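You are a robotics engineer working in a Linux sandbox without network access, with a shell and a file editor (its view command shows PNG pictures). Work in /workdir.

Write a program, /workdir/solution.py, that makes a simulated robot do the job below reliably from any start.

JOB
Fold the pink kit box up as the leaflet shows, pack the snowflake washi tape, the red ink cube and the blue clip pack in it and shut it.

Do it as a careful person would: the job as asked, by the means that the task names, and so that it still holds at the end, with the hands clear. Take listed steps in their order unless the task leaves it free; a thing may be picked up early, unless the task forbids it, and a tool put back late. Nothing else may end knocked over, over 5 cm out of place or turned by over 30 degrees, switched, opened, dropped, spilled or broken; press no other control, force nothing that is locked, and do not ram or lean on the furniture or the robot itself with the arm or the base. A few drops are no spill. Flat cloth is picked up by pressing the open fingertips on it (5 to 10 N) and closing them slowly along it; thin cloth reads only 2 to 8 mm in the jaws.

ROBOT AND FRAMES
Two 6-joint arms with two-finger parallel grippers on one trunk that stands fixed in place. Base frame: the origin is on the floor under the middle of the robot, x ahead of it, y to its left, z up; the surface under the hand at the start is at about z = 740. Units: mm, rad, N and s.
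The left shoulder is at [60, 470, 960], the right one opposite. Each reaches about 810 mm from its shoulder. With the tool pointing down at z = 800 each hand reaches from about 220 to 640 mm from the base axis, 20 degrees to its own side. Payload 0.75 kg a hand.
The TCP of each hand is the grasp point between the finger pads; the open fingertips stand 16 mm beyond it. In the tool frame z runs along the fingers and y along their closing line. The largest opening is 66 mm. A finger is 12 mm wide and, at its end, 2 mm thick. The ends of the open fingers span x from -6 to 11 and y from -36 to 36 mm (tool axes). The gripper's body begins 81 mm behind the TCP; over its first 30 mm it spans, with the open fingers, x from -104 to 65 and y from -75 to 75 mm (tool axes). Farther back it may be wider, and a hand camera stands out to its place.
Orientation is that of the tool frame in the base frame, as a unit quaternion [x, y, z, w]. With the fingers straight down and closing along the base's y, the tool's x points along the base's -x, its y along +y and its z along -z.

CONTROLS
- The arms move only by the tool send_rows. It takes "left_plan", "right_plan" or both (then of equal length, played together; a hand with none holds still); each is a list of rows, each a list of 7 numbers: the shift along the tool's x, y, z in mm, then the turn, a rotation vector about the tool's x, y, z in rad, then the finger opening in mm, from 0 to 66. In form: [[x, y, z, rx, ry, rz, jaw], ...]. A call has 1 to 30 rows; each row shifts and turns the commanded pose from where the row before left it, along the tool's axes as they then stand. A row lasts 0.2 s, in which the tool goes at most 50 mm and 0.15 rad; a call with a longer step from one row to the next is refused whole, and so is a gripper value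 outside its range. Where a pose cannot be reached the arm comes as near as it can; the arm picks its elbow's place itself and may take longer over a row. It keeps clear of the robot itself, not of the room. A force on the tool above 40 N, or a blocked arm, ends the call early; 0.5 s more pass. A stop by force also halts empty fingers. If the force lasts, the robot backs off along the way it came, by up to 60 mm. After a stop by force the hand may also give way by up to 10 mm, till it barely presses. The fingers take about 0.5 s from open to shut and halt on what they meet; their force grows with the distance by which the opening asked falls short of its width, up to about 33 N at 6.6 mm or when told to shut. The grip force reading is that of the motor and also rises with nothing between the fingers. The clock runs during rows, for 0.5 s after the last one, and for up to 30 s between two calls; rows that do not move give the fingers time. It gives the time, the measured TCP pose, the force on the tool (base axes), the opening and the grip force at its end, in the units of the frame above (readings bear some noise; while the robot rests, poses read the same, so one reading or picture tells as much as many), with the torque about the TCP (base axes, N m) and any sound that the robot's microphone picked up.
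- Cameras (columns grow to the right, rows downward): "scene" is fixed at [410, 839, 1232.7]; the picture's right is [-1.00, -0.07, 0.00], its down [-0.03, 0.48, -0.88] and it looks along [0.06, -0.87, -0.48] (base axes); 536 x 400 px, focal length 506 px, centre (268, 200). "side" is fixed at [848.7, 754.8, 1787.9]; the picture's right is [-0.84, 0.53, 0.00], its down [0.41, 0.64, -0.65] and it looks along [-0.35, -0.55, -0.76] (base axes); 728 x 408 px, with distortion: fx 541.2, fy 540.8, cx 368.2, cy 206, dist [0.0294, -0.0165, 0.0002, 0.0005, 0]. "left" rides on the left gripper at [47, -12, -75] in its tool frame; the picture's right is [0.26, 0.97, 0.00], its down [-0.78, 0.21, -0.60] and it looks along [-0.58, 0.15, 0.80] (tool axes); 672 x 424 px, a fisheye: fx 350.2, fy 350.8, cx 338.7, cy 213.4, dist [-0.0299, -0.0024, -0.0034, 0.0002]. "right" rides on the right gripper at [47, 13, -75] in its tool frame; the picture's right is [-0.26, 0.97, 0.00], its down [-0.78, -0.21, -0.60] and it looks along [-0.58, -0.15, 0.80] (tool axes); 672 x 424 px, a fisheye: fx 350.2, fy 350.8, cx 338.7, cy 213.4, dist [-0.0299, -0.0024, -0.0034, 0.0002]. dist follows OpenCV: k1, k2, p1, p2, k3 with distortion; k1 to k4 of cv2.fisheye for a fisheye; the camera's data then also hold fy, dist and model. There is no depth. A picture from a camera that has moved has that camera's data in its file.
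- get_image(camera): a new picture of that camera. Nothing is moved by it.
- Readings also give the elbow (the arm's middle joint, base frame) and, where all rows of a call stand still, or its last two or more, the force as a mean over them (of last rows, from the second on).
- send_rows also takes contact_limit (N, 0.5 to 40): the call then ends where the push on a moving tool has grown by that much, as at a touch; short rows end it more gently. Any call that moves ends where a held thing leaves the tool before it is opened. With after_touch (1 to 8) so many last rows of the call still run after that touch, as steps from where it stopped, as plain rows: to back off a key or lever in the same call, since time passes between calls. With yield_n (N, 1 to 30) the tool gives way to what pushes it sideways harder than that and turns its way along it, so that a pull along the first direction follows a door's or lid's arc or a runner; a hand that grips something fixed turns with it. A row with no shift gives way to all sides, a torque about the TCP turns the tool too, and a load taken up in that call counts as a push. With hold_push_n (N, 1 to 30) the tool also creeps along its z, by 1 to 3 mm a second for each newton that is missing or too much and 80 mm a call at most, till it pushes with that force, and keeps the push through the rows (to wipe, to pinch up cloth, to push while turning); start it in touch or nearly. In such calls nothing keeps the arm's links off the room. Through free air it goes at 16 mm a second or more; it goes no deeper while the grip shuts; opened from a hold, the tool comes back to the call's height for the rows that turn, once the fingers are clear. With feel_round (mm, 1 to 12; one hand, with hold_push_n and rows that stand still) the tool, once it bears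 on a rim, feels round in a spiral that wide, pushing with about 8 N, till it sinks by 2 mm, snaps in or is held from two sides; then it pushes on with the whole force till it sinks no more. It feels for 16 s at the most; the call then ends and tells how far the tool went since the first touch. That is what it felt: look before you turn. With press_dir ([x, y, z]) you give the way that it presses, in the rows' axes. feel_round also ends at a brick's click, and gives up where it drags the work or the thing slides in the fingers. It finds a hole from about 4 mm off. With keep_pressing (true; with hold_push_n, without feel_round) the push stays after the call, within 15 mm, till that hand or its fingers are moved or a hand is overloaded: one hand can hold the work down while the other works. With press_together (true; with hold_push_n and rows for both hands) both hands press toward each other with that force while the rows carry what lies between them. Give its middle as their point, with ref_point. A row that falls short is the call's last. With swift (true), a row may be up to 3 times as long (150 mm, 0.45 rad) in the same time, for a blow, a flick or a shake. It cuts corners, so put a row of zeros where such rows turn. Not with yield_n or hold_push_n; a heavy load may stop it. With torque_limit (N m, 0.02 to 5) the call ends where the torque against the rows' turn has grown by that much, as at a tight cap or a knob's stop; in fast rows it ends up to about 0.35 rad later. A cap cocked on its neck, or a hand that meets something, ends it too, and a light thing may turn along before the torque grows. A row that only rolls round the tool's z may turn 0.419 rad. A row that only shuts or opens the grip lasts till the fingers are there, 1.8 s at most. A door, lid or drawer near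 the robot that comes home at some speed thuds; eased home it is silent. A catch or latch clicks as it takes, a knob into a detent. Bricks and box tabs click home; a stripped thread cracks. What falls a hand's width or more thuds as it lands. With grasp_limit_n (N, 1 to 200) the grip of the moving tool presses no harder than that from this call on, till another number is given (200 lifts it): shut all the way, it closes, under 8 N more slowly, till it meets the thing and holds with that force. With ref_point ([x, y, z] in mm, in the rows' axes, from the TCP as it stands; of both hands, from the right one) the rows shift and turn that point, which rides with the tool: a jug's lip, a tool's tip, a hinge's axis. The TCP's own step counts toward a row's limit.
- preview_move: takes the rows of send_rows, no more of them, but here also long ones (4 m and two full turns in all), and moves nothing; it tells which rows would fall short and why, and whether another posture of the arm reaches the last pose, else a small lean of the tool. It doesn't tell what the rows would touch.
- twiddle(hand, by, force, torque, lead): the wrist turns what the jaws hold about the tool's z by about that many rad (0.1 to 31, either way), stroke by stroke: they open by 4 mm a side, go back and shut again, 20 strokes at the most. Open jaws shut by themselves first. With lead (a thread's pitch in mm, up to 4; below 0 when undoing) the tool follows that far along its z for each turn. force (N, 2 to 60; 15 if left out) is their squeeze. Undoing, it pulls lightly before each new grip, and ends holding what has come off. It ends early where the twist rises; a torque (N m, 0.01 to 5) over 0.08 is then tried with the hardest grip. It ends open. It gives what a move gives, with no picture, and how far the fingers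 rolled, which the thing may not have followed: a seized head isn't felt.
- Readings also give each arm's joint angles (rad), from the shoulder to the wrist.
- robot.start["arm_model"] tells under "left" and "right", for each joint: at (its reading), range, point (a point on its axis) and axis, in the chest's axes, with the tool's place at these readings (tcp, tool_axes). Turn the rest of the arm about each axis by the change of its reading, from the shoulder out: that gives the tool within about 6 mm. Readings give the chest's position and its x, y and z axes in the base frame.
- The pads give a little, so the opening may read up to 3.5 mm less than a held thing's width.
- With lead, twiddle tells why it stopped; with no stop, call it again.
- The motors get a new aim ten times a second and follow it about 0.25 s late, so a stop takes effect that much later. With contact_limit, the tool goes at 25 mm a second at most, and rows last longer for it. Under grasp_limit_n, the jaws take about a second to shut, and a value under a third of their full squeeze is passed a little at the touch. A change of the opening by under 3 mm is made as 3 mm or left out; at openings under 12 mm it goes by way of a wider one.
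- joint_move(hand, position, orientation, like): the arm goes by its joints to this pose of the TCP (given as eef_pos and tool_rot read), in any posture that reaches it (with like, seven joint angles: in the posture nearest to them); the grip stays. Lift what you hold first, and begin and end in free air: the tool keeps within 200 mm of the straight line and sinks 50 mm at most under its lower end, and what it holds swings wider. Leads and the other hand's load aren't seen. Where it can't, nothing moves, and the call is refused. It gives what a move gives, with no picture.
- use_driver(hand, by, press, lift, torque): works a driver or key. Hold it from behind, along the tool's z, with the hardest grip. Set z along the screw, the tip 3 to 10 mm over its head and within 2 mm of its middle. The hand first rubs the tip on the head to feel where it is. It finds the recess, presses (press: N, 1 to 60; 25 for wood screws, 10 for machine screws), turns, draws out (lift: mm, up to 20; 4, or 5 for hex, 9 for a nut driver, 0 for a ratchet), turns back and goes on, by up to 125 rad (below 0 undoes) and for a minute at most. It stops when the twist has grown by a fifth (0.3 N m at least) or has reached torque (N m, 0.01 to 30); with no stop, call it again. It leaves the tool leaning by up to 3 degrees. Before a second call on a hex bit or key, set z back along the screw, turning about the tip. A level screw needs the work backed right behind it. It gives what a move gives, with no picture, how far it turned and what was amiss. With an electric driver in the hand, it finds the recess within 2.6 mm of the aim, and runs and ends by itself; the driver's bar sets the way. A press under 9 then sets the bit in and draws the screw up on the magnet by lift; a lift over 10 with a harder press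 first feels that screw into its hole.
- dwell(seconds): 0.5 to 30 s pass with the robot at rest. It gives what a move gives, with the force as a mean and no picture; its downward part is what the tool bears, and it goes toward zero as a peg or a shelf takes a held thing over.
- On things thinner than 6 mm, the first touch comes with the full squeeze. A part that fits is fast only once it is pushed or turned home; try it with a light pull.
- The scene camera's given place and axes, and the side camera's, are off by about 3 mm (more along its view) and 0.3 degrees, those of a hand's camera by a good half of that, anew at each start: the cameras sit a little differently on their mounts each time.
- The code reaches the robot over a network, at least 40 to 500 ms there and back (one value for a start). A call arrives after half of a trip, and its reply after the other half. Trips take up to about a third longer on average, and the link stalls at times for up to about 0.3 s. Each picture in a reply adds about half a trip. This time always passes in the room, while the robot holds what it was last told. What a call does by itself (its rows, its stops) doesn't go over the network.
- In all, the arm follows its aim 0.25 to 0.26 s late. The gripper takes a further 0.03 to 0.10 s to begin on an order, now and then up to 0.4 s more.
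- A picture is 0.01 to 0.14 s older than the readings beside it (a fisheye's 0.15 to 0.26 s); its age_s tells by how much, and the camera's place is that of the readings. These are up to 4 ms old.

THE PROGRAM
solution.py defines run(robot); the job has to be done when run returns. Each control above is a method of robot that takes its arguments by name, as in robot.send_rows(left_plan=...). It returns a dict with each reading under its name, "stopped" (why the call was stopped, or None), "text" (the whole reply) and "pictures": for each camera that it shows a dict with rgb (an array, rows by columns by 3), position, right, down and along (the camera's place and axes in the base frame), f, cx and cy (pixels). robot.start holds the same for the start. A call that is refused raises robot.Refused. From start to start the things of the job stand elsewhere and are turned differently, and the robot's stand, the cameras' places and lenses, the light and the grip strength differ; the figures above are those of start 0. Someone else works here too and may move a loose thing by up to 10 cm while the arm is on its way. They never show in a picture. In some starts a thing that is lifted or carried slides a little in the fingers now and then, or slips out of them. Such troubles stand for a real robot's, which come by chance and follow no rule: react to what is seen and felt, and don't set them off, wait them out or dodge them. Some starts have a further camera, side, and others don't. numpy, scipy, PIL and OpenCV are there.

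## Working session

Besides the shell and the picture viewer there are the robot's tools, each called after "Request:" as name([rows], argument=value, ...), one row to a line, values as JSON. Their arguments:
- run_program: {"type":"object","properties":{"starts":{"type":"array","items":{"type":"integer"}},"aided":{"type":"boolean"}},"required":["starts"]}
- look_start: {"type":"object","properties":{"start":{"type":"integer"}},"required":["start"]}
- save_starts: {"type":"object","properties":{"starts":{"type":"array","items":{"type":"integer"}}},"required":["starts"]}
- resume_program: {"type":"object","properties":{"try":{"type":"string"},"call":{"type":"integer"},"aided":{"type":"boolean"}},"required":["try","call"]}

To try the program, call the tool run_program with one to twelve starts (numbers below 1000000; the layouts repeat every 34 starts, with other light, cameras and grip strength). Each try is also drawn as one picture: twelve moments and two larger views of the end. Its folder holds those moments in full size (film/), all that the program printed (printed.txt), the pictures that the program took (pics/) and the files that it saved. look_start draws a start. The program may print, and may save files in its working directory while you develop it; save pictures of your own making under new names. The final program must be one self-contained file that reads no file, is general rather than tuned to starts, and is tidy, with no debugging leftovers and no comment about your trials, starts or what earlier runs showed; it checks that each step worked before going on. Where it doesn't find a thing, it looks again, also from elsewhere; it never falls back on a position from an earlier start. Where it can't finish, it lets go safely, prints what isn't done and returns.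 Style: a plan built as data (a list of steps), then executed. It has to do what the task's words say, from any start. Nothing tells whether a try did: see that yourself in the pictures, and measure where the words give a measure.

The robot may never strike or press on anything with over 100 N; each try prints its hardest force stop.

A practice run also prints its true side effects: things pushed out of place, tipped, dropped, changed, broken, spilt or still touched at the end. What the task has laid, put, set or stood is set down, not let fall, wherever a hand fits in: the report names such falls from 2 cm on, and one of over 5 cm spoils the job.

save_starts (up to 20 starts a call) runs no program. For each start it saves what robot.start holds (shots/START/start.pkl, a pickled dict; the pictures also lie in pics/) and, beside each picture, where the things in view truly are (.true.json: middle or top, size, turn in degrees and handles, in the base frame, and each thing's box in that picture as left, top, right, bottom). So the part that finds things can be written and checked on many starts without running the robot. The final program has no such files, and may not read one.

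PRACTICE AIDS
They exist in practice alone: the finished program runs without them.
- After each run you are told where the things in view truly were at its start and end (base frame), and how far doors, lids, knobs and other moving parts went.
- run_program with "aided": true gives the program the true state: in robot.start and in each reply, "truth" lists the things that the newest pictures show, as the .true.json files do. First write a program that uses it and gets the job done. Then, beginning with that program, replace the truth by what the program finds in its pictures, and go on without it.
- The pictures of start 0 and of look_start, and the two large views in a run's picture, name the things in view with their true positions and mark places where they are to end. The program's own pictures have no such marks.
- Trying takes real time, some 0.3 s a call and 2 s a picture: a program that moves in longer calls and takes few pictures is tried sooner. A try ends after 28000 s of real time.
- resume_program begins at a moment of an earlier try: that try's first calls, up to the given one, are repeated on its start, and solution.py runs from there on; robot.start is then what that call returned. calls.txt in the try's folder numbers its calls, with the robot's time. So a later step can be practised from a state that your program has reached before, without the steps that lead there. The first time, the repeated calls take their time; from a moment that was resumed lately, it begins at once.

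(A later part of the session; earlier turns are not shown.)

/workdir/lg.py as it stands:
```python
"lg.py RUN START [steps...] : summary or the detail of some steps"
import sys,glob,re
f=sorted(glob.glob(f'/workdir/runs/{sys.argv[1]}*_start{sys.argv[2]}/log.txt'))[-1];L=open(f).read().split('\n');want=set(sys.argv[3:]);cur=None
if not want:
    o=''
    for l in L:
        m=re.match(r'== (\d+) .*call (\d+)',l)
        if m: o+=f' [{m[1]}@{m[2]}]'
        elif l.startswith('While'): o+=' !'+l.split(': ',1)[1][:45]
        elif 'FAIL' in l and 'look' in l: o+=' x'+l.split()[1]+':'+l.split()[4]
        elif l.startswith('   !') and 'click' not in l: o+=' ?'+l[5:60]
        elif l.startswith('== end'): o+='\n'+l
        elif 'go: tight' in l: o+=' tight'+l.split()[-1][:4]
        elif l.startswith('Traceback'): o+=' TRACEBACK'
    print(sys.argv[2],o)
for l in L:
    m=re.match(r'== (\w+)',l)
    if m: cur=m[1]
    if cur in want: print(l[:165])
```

```bash
cd /workdir; python lg.py 053 39 2 | cut -c1-230 | head -24;  python lg.py 053 42 20 | cut -c1-140 | head -48
```

```text
== 2 bring the box between the arms: call 39 t 84 real 109
   look 42 left ok 185/177 s0 [1.5 3.6 0.6] 
46 drag:1162 l 326,109,-48  |@93,185,5 e 2,-1,2 F 4,-1,16 o0.0
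47 drag:1164 l 297,135,-40  |@28,191,5 e 2,-1,2 F 7,0,10 o0.0
48 drag:1164 l 273,159,-33  |@-32,196,5 e 1,-1,-0 F 7,-0,10 o0.0
49 drag:1164 l 253,184,-26  |@-92,201,4 e 1,-1,-0 F 7,-1,10 o0.0
50 drag:1164 l 234,212,-20  |@-150,206,4 e 2,-1,-0 F 6,1,9 o0.0
51 drag:1166 l 234,212,-20  |@-151,206,4 e 1,-1,-1 F -2,-0,10 o0.0
   look 53 scene ok 214/216 s5 [3.6 9.7 0.5] 
   look 55 left ok 156/153 s2 [0.7 3.8 0.6] 
   look 58 right ok 177/171 s1 [0.2 3.6 0.6] 
62 drag:1162 r 234,212,-20  |@100,-89,6 e -0,1,1 F -7,2,16 o0.0
63 drag:1164 r 275,165,-14  |@173,-111,7 e 10,-1,2 F -4,3,10 o0.0
64 drag:1164 r 311,125,-10  |@233,-134,8 e 14,-4,0 F -4,-1,8 o0.0
65 drag:1164 r 326,110,-9  |@263,-144,6 e -13,5,-2 F -10,3,12 o0.0
   ! 66 stops so far: 1 | stopped in row 5 (right hand): the arm was blocked; the commanded pose is now the measured one
66 drag:1164 r 326,110,-9  |@268,-145,5 e 0,0,0 F 0,-2,5 o0.0
While trying to bring the box between the arms: the move was stopped: stopped in row 5 (right hand): the arm was blocked; the commanded pose is now the measured one
   re-anchor [ -5.8  19.3   0.2   3.9   9.6 -12.3]
   re-anchor [-4.  -2.1  9.   0.6 -2.6 -7. ]
   look 73 scene ok 314/321 s1 [0.2 8.6 0.2] 
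   look 73 side ok 185/180 s1 [1.3 5.5 0.3] 
   look 75 left ok 202/199 s1 [0.8 3.7 0.3] 
   look 77 left ok 140/139 s0 [0.1 2.9 0.5] 
== 20 fold the lid flap: call 611 t 1447 real 1464
   plan 30 left ('lid flap', 1, 0)
   look 614 left ok 168/170 s1 [-2.1 -0.4  0.5] 
618 press_dow:1084 r 339,64,2 iw=86 |@-1,-45,50 e -1,-0,-1 F -1,-2,16 o20.2
   look 619 left ok 160/160 s0 [-1.7 -0.4  0.4] 
621 fold_flap:1495 l 339,64,2 flap=2 |@-1,131,168 e -1,1,-3 F 0,1,2 o1.9
622 fold_flap:1497 l 339,64,2 lid=30 flap=99 |@-1,195,103 e -1,-0,-1 F -3,3,1 o1.9
624 fold_flap:1501 l 340,64,2 wt=93 flap=57 |@-1,125,163 e -1,0,-1 F -2,2,-1 o40.0
   MISCHIEF stop in fold_flap 1502
While trying to fold the lid flap: mischief
   look 632 scene FAIL 85/283 s2 [-4.   4.   5.4] bw=45/31
   look 632 side ok 60/72 s2 [ 2.4 -4.4 -1.1] bw=46/31
   look 634 left ok 193/308 s3 [-2.  -0.4  0.3] bw=46/31 flap=42/57
   look 640 left ok 141/233 s0 [-2.  -0.2  0.3] bw=46/29 flap=3/57
   look 640 left FAIL 150/275 s1 [-2.  -0.2  0.3] bw=46/29 flap=3/57
   look 640 left ok 176/260 s0 [-2.2 -0.3  0.3] bw=46/29 flap=3/57
   plan 30 left ('lid flap', 1, 0)
   look 642 left ok 105/169 s0 [-3.1  0.3  0.5] bw=45/29 flap=3/57
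646 press_dow:1084 r 340,64,2 bw=29 |@-2,-43,51 e -2,1,0 F -3,-5,19 o20.6
   look 647 left ok 99/165 s0 [-2.8  0.2  0.4] wt=89/94 iw=90/85 bw=45/29 flap=3/57
649 fold_flap:1495 l 340,64,2  |@-1,129,170 e -1,-0,-1 F -1,0,0 o0.0
While trying to fold the lid flap: the fingers do not hold the card
   look 657 scene FAIL 55/283 s1 [-4.   8.   5.4] wt=89/94 iw=90/85 bw=45/29 flap=0/57
   look 657 side ok 70/65 s2 [ 1.8  0.1 -0.9] wt=89/94 iw=90/85 bw=45/29 flap=0/57
   look 659 left ok 183/303 s2 [-0.9 -0.   0.1] wt=89/94 iw=90/85 bw=45/29 flap=40/57
   look 665 left ok 139/221 s0 [-1.1  0.3  0.1] wt=89/94 iw=90/85 bw=45/28 flap=3/57
   look 665 left FAIL 154/273 s0 [-1.1  0.3  0.1] wt=89/94 iw=90/85 bw=45/28 flap=3/57
   look 665 left ok 177/258 s1 [-1.6  0.3  0.2] wt=89/94 iw=90/85 bw=45/28 flap=3/57
   plan 30 left ('lid flap', 1, 0)
   look 667 left ok 107/174 s1 [-1.8  0.2  0.5] wt=89/94 iw=90/85 bw=45/28 flap=3/57
671 press_dow:1084 r 340,64,2  |@0,-45,51 e 0,-0,1 F -2,-5,18 o19.9
   look 672 left FAIL 96/162 s0 [-1.8  0.2  0.5] wt=89/94 iw=90/85 bw=45/28 flap=3/57
674 fold_flap:1495 l 340,64,2  |@0,129,171 e 0,0,-1 F -0,1,1 o0.0
While trying to fold the lid flap: the fingers do not hold the card
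   look 682 scene FAIL 66/278 s3 [-4.   7.   5.5] wt=89/94 iw=90/85 bw=45/28 flap=30/57
   look 682 side ok 69/76 s2 [ 2.2  0.4 -1. ] wt=89/94 iw=90/85 bw=45/28 flap=30/57
   look 684 left FAIL 181/306 s2 [ 2.2  0.4 -1. ] wt=89/94 iw=90/85 bw=45/28 flap=30/57
   look 686 left ok 122/193 s2 [-1.9  0.9  0. ] wt=89/94 iw=90/85 bw=46/28 flap=-25/57
   look 692 left ok 184/272 s5 [-1.4  1.6 -0. ] wt=89/94 iw=90/85 bw=45/28 flap=-25/57
   look 692 left FAIL 151/266 s1 [-1.4  1.6 -0. ] wt=89/94 iw=90/85 bw=45/28 flap=-25/57
   look 692 left FAIL 79/157 s3 [-1.4  1.6 -0. ] wt=89/94 iw=90/85 bw=45/28 flap=-25/57
   plan 30 left ('lid flap', 1, 0)
   look 694 left FAIL 79/189 s0 [-1.4  1.6 -0. ] wt=89/94 iw=90/85 bw=45/28 flap=-25/57
   look 696 left FAIL 181/304 s0 [-1.4  1.6 -0. ] wt=89/94 iw=90/85 bw=45/28 flap=-25/57
While trying to fold the lid flap: the box is not where it was
   look 701 scene FAIL 51/281 s1 [-4.  7.  5.] wt=89/94 iw=90/85 bw=45/28 flap=-25/57
   look 701 side ok 65/71 s2 [ 1.6  0.3 -0.8] wt=89/94 iw=90/85 bw=45/28 flap=-25/57
   look 703 left FAIL 187/312 s1 [ 1.6  0.3 -0.8] wt=89/94 iw=90/85 bw=45/28 flap=-25/57
```

```bash
cd /workdir; python lg.py 053 43 14 | cut -c1-160 | head -30;  python lg.py 053 41 14 | cut -c1-200 | head -30; python lg.py 053 40 26 | cut -c1-200 | head -30
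```

```text
== 14 roll the inner wall over: call 374 t 833 real 900
   plan 25 right ('front wall', -1, 0)
   look 377 right ok 86/99 s0 [ 0.2 -1.4 -0. ] 
   look 381 right ok 57/68 s0 [ 0.7 -2.3  0.1] 
383 roll_over:1538 r 347,23,5 rfe=110 rs=92 fw=91 wt=89 iw=9 lfe=104 ls=91 |@-1,-51,28 e -1,-5,-4 F -3,-4,9 o56.5
384 roll_over:1540 r 347,23,5 wt=87 iw=13 lfe=100 |@1,-47,31 e 1,0,6 F -6,-9,19 o47.2
   ! 385 stopped in row 7 (right hand): the held thing left the tool; the commanded pose is now the measured one
386 roll_over:1540 l 347,23,5 rfe=89 rs=89 fw=87 iw=53 lfe=89 ls=89 |@2,91,6 e 1,-1,1 F 3,-5,12 o0.0
386 roll_over:1540 r 347,23,5  |@-0,-51,16 e -0,-2,-5 F -2,-2,2 o37.6
387 roll_over:1540 r 347,23,5 fw=89 wt=96 iw=60 |@-0,-55,14 e -0,-0,-1 F -3,-3,0 o26.8
388 roll_over:1542 r 348,24,6 z2 t1 fw=90 wt=68 iw=112 bw=-5 lid=4 |@1,-62,14 e 1,1,3 F 4,6,0 o9.8
   MISCHIEF stop in roll_over 1542
While trying to roll the inner wall over: mischief
   re-anchor [ 4.3 -5.7 12.6  6.5 -9.7  5.1]
   re-anchor [ 4.  13.4  5.3  1.6 -7.2 -2.3]
   look 396 scene ok 154/154 s0 [-0.6  1.6 -0.1] wt=89/70 iw=90/106
   look 396 side ok 203/226 s1 [-1.6  3.  -0.1] wt=89/70 iw=90/106
   look 398 left ok 266/279 s3 [ 0.9  0.3 -0.3] wt=98/70 iw=90/106
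   look 404 left ok 210/235 s1 [ 1.5  0.3 -0.3] wt=95/70 iw=90/106
   look 404 left ok 280/296 s1 [ 1.6  0.1 -0.3] wt=92/70 iw=90/106
   look 404 left ok 248/256 s2 [ 2.4 -0.5 -0.4] wt=95/70 iw=90/106
404 -> done 347,24,6 rs=88 wt=70 iw=106 bw=-0 ls=88 lid=0
== 14 roll the inner wall over: call 451 t 1006 real 1053
   plan 26 right ('front wall', -1, 0)
   look 454 right ok 91/103 s0 [-5.7  0.1  0.4] ls=85/70
   look 458 right ok 64/72 s0 [-5.7  0.7  0.5] ls=85/70
460 roll_over:1538 r 351,7,2 fw=92 wt=76 rfe=112 ls=86 lfe=127 iw=13 rs=87 |@2,-52,33 e 2,-6,1 F -6,-12,16 o56.6
461 roll_over:1540 r 351,8,2 wt=83 ls=92 iw=11 rs=90 |@4,-48,34 e 4,-1,9 F -8,-13,25 o48.1
462 roll_over:1540 r 351,8,2  |@4,-47,41 e 4,3,21 F -11,-16,29 o41.1
463 roll_over:1540 r 352,8,2 wt=81 rfe=113 lfe=125 iw=15 |@4,-46,47 e 4,8,32 F -11,-16,31 o38.9
464 roll_over:1542 r 352,8,2 wt=86 iw=8 |@5,-56,46 e 5,7,35 F -10,-13,36 o20.0
   ! 465 stops so far: 1, the hardest at 45 N | stopped in row 3 (right hand): the force on the tool passed its limit at 45 N (the readings are from after the stop);
465 roll_over:1543 r 352,9,3 fw=90 wt=89 rfe=106 lfe=118 iw=7 |@6,-55,46 e 0,0,0 F 1,1,4 o22.9
While trying to roll the inner wall over: the move was stopped: stopped in row 3 (right hand): the force on the tool passed its limit at 45 N (the readings are from 
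   re-anchor [ 5.2 11.7  9.3  1.2  5.2  1.6]
   re-anchor [ -2.6  14.  -11.1  -9.2  12.    8. ]
   look 473 scene ok 257/264 s0 [3.3 0.8 0.2] 
   look 473 side ok 167/190 s0 [2.4 0.9 0.1] 
   look 475 left ok 249/274 s3 [-1.   0.7  0.1] fw=45/52 iw=9/2
   look 481 left ok 220/234 s2 [-2.   0.7  0.1] 
   look 481 left ok 271/284 s2 [-2.8  0.5  0.1] 
   look 481 left ok 190/205 s5 [-3.8  1.   0.2] 
   look 483 left ok 87/87 s0 [-4.1  1.3  0.1] 
487 drag:1162 l 353,44,1 fw=52 wt=52 rfe=85 ls=84 lfe=86 iw=2 rs=81 |@-2,174,3 e -2,-1,-0 F 1,5,9 o0.0
488 drag:1164 l 354,12,2  |@-3,136,3 e -2,-1,-0 F -2,7,13 o0.0
489 drag:1166 l 354,12,2  |@-3,136,2 e -2,-1,-0 F -1,0,13 o0.0
   look 491 scene ok 211/220 s0 [ 0.5  3.1 -0.2] 
   look 493 left ok 202/255 s1 [-3.2  1.4 -0.2] 
   plan 26 right ('front wall', -1, 0)
   look 496 right ok 80/84 s0 [-4.7  1.6 -0.2] 
   look 500 right ok 50/54 s0 [-4.7  0.7 -0.1] 
502 roll_over:1538 r 354,13,2 fw=91 wt=88 rfe=106 ls=91 lfe=101 iw=13 rs=92 |@2,-52,26 e 2,-6,-6 F -3,-6,8 o56.2
== 26 slide the board back: call 817 t 1788 real 1783
   re-anchor [ 25.4 -15.   42.6   7.1 -41.2  27.1]
   spot 820 right board ok 0.77 [ 0.  -1.1  0.1] [344, -338, 744]
   ! 826 stops so far: 1, the hardest at 43 N | stopped in row 3 (right hand): the force on the tool passed its limit at 43 N (the readings are from after the stop);
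826 drag:1162 r 341,53,1  |@-5,-383,8 e 0,0,0 F -1,0,-0 o5.6
While trying to slide the board back: the move was stopped: stopped in row 3 (right hand): the force on the tool passed its limit at 43 N (the readings are from afte
   re-anchor [ 15.6 -25.2  29.    7.7  10.2  24.2]
   re-anchor [  6.2 -12.5  13.9  -2.5  -3.7   7.8]
   look 833 scene ok 176/183 s0 [-4.   3.3 -0.6] flap=65/87
   look 833 side ok 245/264 s0 [-3.4  2.7 -0.6] flap=65/87
   look 835 left ok 209/255 s2 [-0.2 -1.7 -0.3] flap=65/87
   spot 838 right board ok 0.77 [-3.   0.9  1.1] [345, -340, 744]
845 drag:1162 r 341,53,1  |@-4,-390,8 e -0,1,-0 F -0,-11,21 o0.0
846 drag:1164 r 341,53,1  |@-4,-332,7 e -2,5,-1 F -1,-9,19 o0.0
847 drag:1164 r 341,53,1  |@0,-284,8 e 0,6,0 F -2,-10,21 o0.0
848 drag:1166 r 341,53,1  |@-0,-284,8 e 0,6,0 F -1,2,22 o0.0
   spot 851 right board ok 0.79 [-2.   0.   0.1] [348, -234, 744]
851 -> done 341,53,1 
The box is folded, packed and shut.
```

```bash
cd /workdir; python lg.py 053 40 24 25 | cut -c1-170 | tail -12; head -3 runs/053_start40/calls.txt | cut -c1-300; sed -n 815,829p runs/053_start40/calls.txt | cut -c1-200; grep -c "re-anchor" runs/051_start*/log.txt | tr '\n' ' '; grep -B2 -A1 "re-anchor" runs/051_start*/log.txt | cut -c1-170 | head -40
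```

```text
802 tuck_flap:1593 l 341,52,1 lid=78 |@2,41,49 e 2,-3,-1 F -2,4,4 o56.1
803 tuck_flap:1593 l 341,53,1 lid=83 flap=92 |@1,41,45 e 1,-2,-1 F -1,4,4 o56.1
804 tuck_flap:1595 l 341,53,1 bw=86 |@1,41,44 e 1,-2,-1 F -2,3,4 o56.3
805 tuck_flap:1596 r 341,53,1  |@1,-87,98 e 1,-0,1 F 2,2,-3 o0.0
806 tuck_flap:1597 l 341,53,1 llw=91 lid=88 flap=90 rlw=91 |@2,41,41 e 2,-2,-0 F -2,1,2 o56.3
807 shut_lid:1611 l 341,53,1 lid=92 flap=88 |@2,41,39 e 2,-2,1 F -1,1,4 o56.3
808 shut_lid:1613 r 341,53,1  |@-0,-33,60 e -0,-1,-1 F -2,-2,2 o20.1
809 shut_lid:1614 r 341,53,1  |@-1,-33,55 e -1,-2,-1 F -1,-2,1 o20.1
   look 817 right ok 233/256 s4 [-0.3  0.3  0.1] flap=65/87
817 -> done 341,53,1 lid=92
== 25 push the box out of the board's way: call 817 t 1788 real 1783
817 -> done 341,53,1 
1 1.7 s joint_move
2 3.6 s joint_move
3 4.4 s send_rows
815 1783.4 s dwell
816 1788.2 s send_rows
817 1788.3 s get_image
818 1789.6 s send_rows
819 1793.2 s send_rows
820 1793.3 s get_image
821 1798.2 s send_rows
822 1798.3 s get_image
823 1799.7 s send_rows
824 1800.9 s send_rows
825 1802.9 s send_rows
826 1804.1 s send_rows
827 1806.7 s send_rows
828 1807.9 s send_rows
829 1809.9 s send_rows
runs/051_start15/log.txt:3 runs/051_start16/log.txt:0 runs/051_start17/log.txt:3 runs/051_start18/log.txt:2 runs/051_start19/log.txt:6 runs/051_start20/log.txt:0 runs/051_start21/log.txt:3 runs/051_start22/log.txt:2 runs/051_start33/log.txt:4 runs/051_start4/log.txt:2 runs/051_start5/log.txt:4 runs/051_start9/log.txt:0 runs/051_start15/log.txt-   ! 342 heard: click, click
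runs/051_start15/log.txt-342 roll_over:1505 r 344,10,7 iw=100 wt=80 bw=-0 |@-0,-61,14 e -0,2,3 F 3,1,1 o8.4
runs/051_start15/log.txt:   re-anchor [ 0.8 -2.9 15.4 -9.5  1.6  6.2]
runs/051_start15/log.txt:   re-anchor [ 3.5  1.  15.5 -0.4 -4.9  1. ]
runs/051_start15/log.txt-   look 347 right ok 223/248 s2 [-1.6 -0.2  0.4] wt=89/80 iw=91/99
--
runs/051_start15/log.txt-398 swing_lid:1525 l 344,7,7 lid=58 |@-2,49,52 e -2,3,-4 F -1,3,0 o55.9
runs/051_start15/log.txt-400 leave_lid:1534 l 344,7,7 lbe=86 lid=30 rbe=86 |@3,200,120 e 3,-1,-2 F 1,-0,-3 o56.0
runs/051_start15/log.txt:   re-anchor [ -8.   17.3 -43.4  -1.3  17.5  -4.6]
runs/051_start15/log.txt-   look 404 right ok 240/264 s6 [-1.8  3.3  0.7] 
--
runs/051_start17/log.txt-   ! 395 heard: click, click
runs/051_start17/log.txt-395 roll_over:1505 r 349,17,5 bw=-0 lid=0 wt=80 iw=100 |@-1,-62,14 e -1,1,3 F 1,3,1 o8.6
runs/051_start17/log.txt:   re-anchor [2.  5.5 1.5 0.6 1.5 7. ]
runs/051_start17/log.txt:   re-anchor [ 2.9 17.   0.   1.1  2.5 -3.4]
runs/051_start17/log.txt-   look 400 right ok 188/212 s2 [-6.4 -0.6 -0.3] wt=89/80 iw=90/99
--
runs/051_start17/log.txt-518 turn_roun:1416 l 345,62,3 lid=28 rlw=96 flap=0 |@69,97,134 e -0,1,1 F -4,4,2 o1.9
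runs/051_start17/log.txt-   look 522 left ok 173/176 s2 [-8.8  1.5 -0.2] 
runs/051_start17/log.txt:   re-anchor [  0.3 -21.1  43.1   5.3 -27.3  -2.9]
runs/051_start17/log.txt-   look 525 right ok 133/143 s0 [-8.8  1.7 -0.2] 
--
runs/051_start18/log.txt-   ! 329 heard: click, click
runs/051_start18/log.txt-329 roll_over:1505 r 351,6,3 wt=80 iw=100 bw=-0 |@-2,-63,16 e -2,0,5 F 2,1,1 o8.3
runs/051_start18/log.txt:   re-anchor [-4.4 13.2 -1.1 -5.9  0.5 -2.5]
runs/051_start18/log.txt:   re-anchor [-0.2 12.3  4.  -3.5 10.4  6. ]
runs/051_start18/log.txt-   look 334 right ok 190/218 s1 [-3.9  0.7  0.7] wt=89/80 iw=90/99
--
runs/051_start19/log.txt-   ! 323 heard: click, click
runs/051_start19/log.txt-323 roll_over:1505 r 340,13,6 wt=81 iw=100 |@2,-64,16 e 2,-1,5 F 3,1,2 o8.6
runs/051_start19/log.txt:   re-anchor [  3.4  10.  -14.4 -10.   16.5   8.7]
runs/051_start19/log.txt:   re-anchor [ 0.6 13.2 13.  -1.3 -5.6 -2.1]
runs/051_start19/log.txt-   look 328 right ok 220/234 s1 [2.6 3.  0.3] wt=89/81 iw=90/98
--
runs/051_start19/log.txt-   plan 4 left ('back wall', 1, 22)
runs/051_start19/log.txt-   look 349 left ok 277/284 s3 [0.2 4.  0.1] wt=89/81 iw=90/98 lid=0/5
runs/051_start19/log.txt:   re-anchor [ -6.    3.9 -15.8  41.1   9.4 -38. ]
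runs/051_start19/log.txt-   look 354 left ok 223/221 s0 [-0.3  3.9  0.2] wt=89/81 iw=90/98 lid=0/5
--
runs/051_start19/log.txt-389 carry_tra:1220 r 340,14,6  |@0,-62,30 e 0,1,-2 F 1,1,4 o8.6
```

```bash
cd /workdir; ls runs/053_start40 | head -20; ls runs/053_start40/pics | tail -30 | tr '\n' ' '
```

```text
calls.txt
ck_0.pkl
ck_1.pkl
ck_10.pkl
ck_11.pkl
ck_12.pkl
ck_13.pkl
ck_14.pkl
ck_15.pkl
ck_16.pkl
ck_17.pkl
ck_18.pkl
ck_19.pkl
ck_2.pkl
ck_20.pkl
ck_21.pkl
ck_22.pkl
ck_23.pkl
ck_24.pkl
ck_25.pkl
828_right.json 828_right.png 830_right.json 830_right.png 836_right.json 836_right.png 839_left.json 839_left.png 841_left.json 841_left.png 848_left.json 848_left.png 874_right.json 874_right.png 877_right.json 877_right.png 879_right.json 879_right.png 889_scene.json 889_scene.png 890_side.json 890_side.png 892_left.json 892_left.png 895_right.json 895_right.png 898_right.json 898_right.png 908_right.json 908_right.png 
```

```bash
cd /workdir && ls && wc -l src/*.py && cat build.sh
```

```text
build.sh
cam.py
dev.py
dry.py
e1.py
e2.py
ed.py
exp1.py
exp2.py
exp3.py
exp4.py
exp5.py
exp6.py
harness.py
kin.py
lay.py
lg.py
lk.py
model.py
off.py
old_skills.py
ov.py
pics
poses.json
ref.npy
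runs
see.py
sheet.py
shots
solution.py
src
src_049
src_050
src_051
src_052
src_ok046
src_ok047
start0
t1.py
t10.py
t11.py
t12.py
t13.py
t14.py
t15.py
t16.py
t17.py
t18.py
t19.py
t2.py
t20.py
t21.py
t22.py
t23.py
t24.py
t25.py
t26.py
t27.py
t28.py
t29.py
t3.py
t30.py
t31.py
t32.py
t33.py
t34.py
t35.py
t4.py
t5.py
t6.py
t7.py
t8.py
t9.py
v
x0.py
x1.py
x2.py
x3.py
x4.py
x5.py
x6.py
x7.py
xlib.py
   101 src/a_kin.py
   139 src/b_box.py
   302 src/c_see.py
   212 src/d_move.py
    98 src/e_room.py
   761 src/f_skills.py
   275 src/g_pack.py
    90 src/h_plan.py
  1978 total
#!/bin/bash
cd /workdir; python - "$@" <<'P'
import sys,glob
parts=[open(f).read().rstrip()+'\n' for f in sorted(glob.glob('src/*.py'))]
s='\n\n'.join(parts)+''.join('\n'+open(f).read() for f in sys.argv[1:])
open('solution.py','w').write(s);compile(s,'solution.py','exec');print(len(s.split('\n')),'lines')
P
```

```bash
cd /workdir && cat src/h_*.py
```

```text
# ---------------------------------------------------------------- The plan

# Places of the box's base at which both arms have room for a step.
FAR, NEAR, HIGH = np.array([354.0, 14.0, 0.04]), np.array([424.0, 36.0, 0.11]), np.array([338.0, 62.0, 0.03])


@dataclass
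class Step:
    """What to do, where the box has to lie for it, and the folds whose sum must then have reached an angle."""
    what: str
    skill: Callable
    arguments: tuple = ()
    station: np.ndarray = None
    folds: tuple = ()
    least: float = 0.0
    tries: int = 6
    needs: tuple = ()
    guesses: list = None


EARS = ["left back ear", "right back ear", "left front ear", "right front ear"]
FRONT_HOLDS, BACK_HOLDS = [(0, 20), (0, 34), (0, 48)], [(0, 0), (0, -20)]
START_LEFT = Step("start the left side", Worker.start_side, ("left",), FAR, ("left side",), 5, 8)
START_RIGHT = Step("start the right side", Worker.start_side, ("right",), NEAR, ("right side",), 5, 8)
START_FRONT = Step("start the front wall", Worker.start_front_wall, (), FAR, ("front wall",), 4)
START_BACK = Step("start the back wall", Worker.lift_edge, (Crease("back wall"), 209.5, 7, 28, BACK_HOLDS), FAR, ("back wall", "lid"), 3, 8)
LID_FOLDS = (*[Step(f"fold the {wing}", Worker.fold_wing, (wing,), HIGH, (wing,), 85) for wing in WINGS],
             Step("fold the lid flap", Worker.fold_flap, (106,), HIGH, ("lid flap",), 40))
PLAN = [
    Step("find the box", Worker.get_ready),
    Step("slide the board aside", Worker.clear_board),
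    Step("bring the box between the arms", Worker.calibrate_arms, (), FAR),
    START_LEFT,
    START_RIGHT,
    Step("fold the left side up", Worker.fold_up, ("left side", 47.3, 150, [(14, 0), (30, 0), (48, 0)]), NEAR, ("left side",), 70, needs=(START_LEFT,)),
    Step("fold the right side up", Worker.fold_up, ("right side", 47.3, 150, [(-14, 0), (-30, 0), (-48, 0)]), FAR, ("right side",), 70, needs=(START_RIGHT,)),
    *[Step(f"fold the {ear} in", Worker.fold_ear, (ear,), FAR, (ear,), 70) for ear in EARS],
    START_FRONT,
    Step("fold the front wall up", Worker.fold_up, ("front wall", 98.2, 92, FRONT_HOLDS), FAR, ("front wall",), 30, needs=(START_FRONT,)),
    Step("crease the wall top", Worker.crease_wall_top, (), FAR, ("wall top", "inner wall"), 35),
    Step("roll the inner wall over", Worker.roll_over, (), FAR, ("wall top", "inner wall"), 170, guesses=UNROLLED + [LOCKED]),
    START_BACK,
    Step("raise the back wall", Worker.fold_up, ("back wall", 209.5, 102, BACK_HOLDS), FAR, ("back wall", "lid"), 38, needs=(START_BACK,)),
    Step("fold the back wall up", Worker.stand_back_wall, (), FAR, ("back wall", "lid"), 65),
    *LID_FOLDS,
    *[Step(f"pack the {name}", Worker.pack, (name,), FAR, tries=8) for name in GOODS],
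    Step("shut the lid", Worker.shut_lid, (), HIGH, ("back wall", "lid"), 170, needs=LID_FOLDS, guesses=[SHUT] + SPRUNG),
    Step("push the box out of the board's way", Worker.push_box_clear),
    Step("slide the board back", Worker.return_board),
]


def carry_out(worker, step):
    """Tries a step till it has worked; after trouble the hands back off and the box is looked for anew."""
    folded = lambda: sum(worker.belief.angles[name] for name in step.folds) >= step.least
    guesses = step.guesses or [{name: angle} for name in step.folds[:1] for angle in (0, 30, 60, 85)]
    troubled = False
    for attempt in range(step.tries):
        try:
            if troubled:
                worker.back_off()
                worker.find_box([{}] + guesses if worker.folding else [{}])
            troubled = worker.folding = False
            if step.folds and folded():
                return True
            if not all(carry_out(worker, earlier) for earlier in step.needs):
                return False
            if step.station is not None and worker.off_station(step.station) > (13 if attempt else 22):
                worker.bring_box(step.station)
            step.skill(worker, *step.arguments)
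            worker.folding = False
            if folded():
                return True
        except (Trouble, worker.robot.Refused) as trouble:
            print(f"While trying to {step.what}: {trouble}")
            troubled = True
    return False


def run(robot):
    worker, left = Worker(robot), list(PLAN)
    while left and carry_out(worker, left[0]):
        left.pop(0)
    for _ in range(3):
        try:
            worker.back_off()
            break
        except Trouble as trouble:
            print(f"While taking the hands away: {trouble}")
    print("Not done: " + "; ".join(step.what for step in left) if left else "The box is folded, packed and shut.")
```

```bash
cd /workdir && cat src/d_*.py
```

```text
# ---------------------------------------------------------------- Moving the arms

ROW_TIME = 0.2
STIFFNESS = np.array([75.0, 270, 260, 52, 120, 24])
# How far each joint rests behind its command: by its load, by friction, by friction that grows with the load, and else.
LAG = np.array([[0, 48, 36, 50, 50, 0], [4.5, 2.5, 3, 2, 2.5, 4.5], [0, 22, 17, 15, 15, 0], [0] * 6]).T / 1000
LAG_DOUBT = np.array([[0, 15, 20, 60, 60, 0], [2, 2, 2, 1.5, 1.5, 2], [0, 8, 8, 0, 0, 0], [2] * 6]).T / 1000


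class Trouble(Exception):
    """A step did not go as planned."""


@dataclass
class Way:
    """A pose of the point between the fingertips, the opening asked, and a push that the hand makes at a point."""
    p: np.ndarray
    R: np.ndarray
    jaw: float = WIDE
    push: np.ndarray = field(default_factory=lambda: np.zeros(3))
    lever: np.ndarray = field(default_factory=lambda: np.zeros(3))

    def moved(self, shift, **changes):
        return replace(self, **{"p": self.p + shift, "push": np.zeros(3), **changes})

    def toward(self, other, share):
        mix = lambda a, b: a + (b - a) * share
        return Way(mix(self.p, other.p), self.R @ turn(rotvec(self.R.T @ other.R) * share), mix(self.jaw, other.jaw),
                   mix(self.push, other.push), mix(self.lever, other.lever))


def strain(hand, ways):
    """How far a run of poses goes beyond the joints' comfortable ranges (below 0 if it stays within them)."""
    q = np.array([inverse(hand, way.p, way.R) for way in ways])
    jumps = abs(np.diff(q, axis=0)).max(initial=0) - 2.5
    return max((JOINT_LOW - q).max(), (q - JOINT_HIGH).max(), jumps)


def swing(hand, start, end, ease):
    """Ways one row apart along a straight line of the joints, if asked easing off at its end."""
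    a, b = inverse(hand, start.p, start.R), inverse(hand, end.p, end.R)
    poses = [forward(hand, q) for q in np.linspace(a, b, 13)]
    n = int(np.ceil(12 * max(max(np.linalg.norm(p1 - p0) / 40, np.linalg.norm(rotvec(R0.T @ R1)) / 0.135)
                             for (p0, R0), (p1, R1) in zip(poses, poses[1:])) - 0.01))
    shares = np.r_[np.arange(1, n), n - 0.4, n - 0.1, n] / n if ease and n else np.arange(1, n + 1) / n
    return [Way(*forward(hand, a + (b - a) * share), end.jaw) for share in shares] or [end] * ease


class Arm:
    """Turns poses into rows, allowing for the joints' offsets, sag, friction and give."""

    def __init__(self, hand, belief, reply):
        self.hand, self.belief = hand, belief
        self.lag = LAG.copy()
        self.lag_doubt = np.array([np.diag(d ** 2) for d in LAG_DOUBT])
        self.sense = np.zeros(6)
        self.read(reply)
        self.aim = Way(*self.pose)
        self.lose_command(keep_aim=False)

    def read(self, reply):
        self.q = np.delete(reply[f"{self.hand}_joint angles"], 2)
        self.force = np.array(reply[f"{self.hand}_wrist_force"])
        self.opening = reply[f"{self.hand}_opening"]

    def lose_command(self, keep_aim):
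        """After a stop the command is where the tool then was; unless it leans on something it has sagged since."""
        sag = 0.5 * (self.aim.push[2] > -10)
        if not keep_aim:
            self.q_aim, self.aim = self.q.copy(), Way(*self.pose, float(np.clip(self.opening, 0, WIDE)))
        self.assume_command(self.q + sag * self.lag[:, 0] * self.lag_terms()[:, 0])
        self.in_doubt = True

    def assume_command(self, q):
        p, R = forward(self.hand, q)
        self.command, self.q_command, self.in_doubt = (p - R @ TIPS, R), q, False

    @property
    def offsets(self):
        return self.belief.x[OFFSETS[self.hand]]

    @property
    def pose(self):
        return forward(self.hand, self.q + self.offsets)

    def lag_terms(self):
        p, R = forward(self.hand, self.q_aim)
        load = jacobian(self.hand, self.q_aim, p - 166 * R[:, 2])[2] / 1000
        return np.c_[load, self.sense, self.sense * abs(load), np.ones(6)]

    def give(self, way, q):
        return jacobian(self.hand, q, way.p + way.lever)[:3].T @ way.push / 1000 / STIFFNESS

    def rows_to(self, way):
        q = inverse(self.hand, way.p, way.R)
        give = self.give(way, q)
        change = q - self.offsets - self.q_aim + 0.3 * (give - self.give(self.aim, q))
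        self.sense = np.clip(self.sense + change / 0.002, -1, 1)
        self.aim, self.q_aim = way, q - self.offsets
        self.q_command = self.q_aim + (self.lag * self.lag_terms()).sum(1) + give
        p, R = forward(self.hand, self.q_command)
        (p0, R0), self.command = self.command, (p - R @ TIPS, R)
        shift, spin = self.command[0] - p0, rotvec(R0.T @ R)
        n = int(max(np.linalg.norm(shift) / 48, np.linalg.norm(spin) / 0.147)) + 1
        jaw = float(np.clip(way.jaw, 0, WIDE))
        return [[*((R0 @ turn(spin * i / n)).T @ shift / n).tolist(), *(spin / n).tolist(), jaw] for i in range(n)]

    def landing(self, way):
        """Ways that bring the hand onto a surface with every joint moving the way that it will have to push."""
        q = inverse(self.hand, way.p, way.R)
        give = self.give(way, q)
        back = give * 4 / np.linalg.norm(jacobian(self.hand, q, way.p)[:3] @ give)
        return [Way(*forward(self.hand, q - back * k), way.jaw) for k in (1, 0.5, 0)] + [way]

    def line(self, ways, speed):
        """Ways one row apart along straight lines through the given ones."""
        steps, last = [], self.aim
        for way in ways:
            n = 1 + int(max(np.linalg.norm(way.p - last.p) / (speed * ROW_TIME),
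                            np.linalg.norm(rotvec(last.R.T @ way.R)) / min(0.13, speed * ROW_TIME / 110),
                            np.linalg.norm(way.push - last.push) / 4.5, abs(way.jaw - last.jaw) / 23))
            steps += [last.toward(way, (i + 1) / n) for i in range(n)]
            last = way
        return steps

    def learn(self):
        """Learns from how far the joints have come to rest off their command in free air."""
        expected = self.q + (self.lag * self.lag_terms()).sum(1)
        if self.in_doubt or abs(self.q_command - expected).max() > 0.04:
            print('   re-anchor', (self.q_command - expected) * 1000)
            return self.assume_command(expected)
        for j, terms in enumerate(self.lag_terms()):
            if abs(self.sense[j]) > 0.9:
                P, miss = self.lag_doubt[j] + np.diag([0, 0, 0, 0.001 ** 2]), self.q_command[j] - expected[j]
                gain = P @ terms / (terms @ P @ terms + 0.002 ** 2 + (miss / 4) ** 2)
                self.lag[j] += gain * miss
                self.lag_doubt[j] = P - np.outer(gain, terms @ P)


class Body:
    """The robot: both arms, and what their cameras have shown."""

    def __init__(self, robot):
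        self.robot, start = robot, robot.start
        mounts = {}
        for hand in HANDS:
            eye, axes = View(hand, start["pictures"][hand]).given
            R = Rotation.from_quat(start[f"{hand}_tool_rot"]).as_matrix()
            mounts[hand] = R.T @ (eye - start[f"{hand}_eef_pos"]) - TIPS, R.T @ axes
        self.belief = Belief(mounts)
        self.arms = {hand: Arm(hand, self.belief, start) for hand in HANDS}
        self.fixed_cameras = [camera for camera in start["pictures"] if camera not in HANDS]
        self.mount_known = {hand: self.belief.measure_mount(View(hand, start["pictures"][hand]), arm.opening)
                            for hand, arm in self.arms.items()}
        self.taken_from = None

    def take(self, reply):
        for arm in self.arms.values():
            arm.read(reply)

    def play(self, steps, free=False, **options):
        """Sends one or both hands through ways that are one row apart; a hand with none keeps its aim. Card that
        leaves the fingers does not end the move, but a good that does so does."""
        count, rows = max(map(len, steps.values())), []
        ways = {hand: (steps.get(hand, []) + [steps.get(hand, [arm.aim])[-1]] * count)[:count] for hand, arm in self.arms.items()}
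        for i in range(count):
            parts = {hand: arm.rows_to(ways[hand][i]) for hand, arm in self.arms.items()}
            for k in range(max(map(len, parts.values()))):
                rows.append((i, {hand: part[k] if k < len(part) else [0.0] * 6 + part[-1][6:] for hand, part in parts.items()}))
        for first in range(0, len(rows), 30):
            call = rows[first:first + 30]
            reply = self.robot.send_rows(**{f"{hand}_plan": [row[hand] for _, row in call] for hand in HANDS}, **options)
            self.take(reply)
            if reply["stopped"]:
                slip = re.search(r"row (\d+).*held thing left", reply["stopped"])
                go_on = bool(slip) and self.taken_from is None
                for arm in self.arms.values():
                    arm.lose_command(keep_aim=go_on)
                if slip:
                    self.taken_from = None
                if not go_on:
                    raise Trouble(f"the move was stopped: {reply['stopped']}")
                done = call[min(int(slip[1]), len(call)) - 1][0]
                return self.play({hand: rest[min(done + 1, count - 1):] for hand, rest in ways.items()}, **options)
        for hand in steps if free else ():
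            self.arms[hand].learn()

    def move(self, hand, *ways, speed=120, **options):
        self.play({hand: self.arms[hand].line(ways, speed)}, **options)

    def jump(self, hand, way):
        """Goes by the robot's own joint move, which also makes the commanded pose known."""
        arm = self.arms[hand]
        q = inverse(hand, way.p, way.R) - arm.offsets
        p, R = forward(hand, q)
        self.take(self.robot.joint_move(hand=hand, position=(p - R @ TIPS).tolist(), like=np.insert(q, 2, 0).tolist(),
                                        orientation=Rotation.from_matrix(R).as_quat().tolist()))
        arm.assume_command(q)
        arm.q_aim, arm.aim, arm.sense = q, replace(way, jaw=arm.aim.jaw), np.zeros(6)

    def wait(self, seconds):
        self.take(self.robot.dwell(seconds=seconds))

    def picture(self, camera):
        view = View(camera, self.robot.get_image(camera=camera)["pictures"][camera])
        if camera in HANDS and not self.mount_known[camera] and self.arms[camera].opening > 55:
            self.mount_known[camera] = self.belief.measure_mount(view, self.arms[camera].opening)
        self.belief.aim(view)
        return view

    def look(self, camera, guesses=({},)):
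        return self.belief.update(self.picture(camera), guesses)
```

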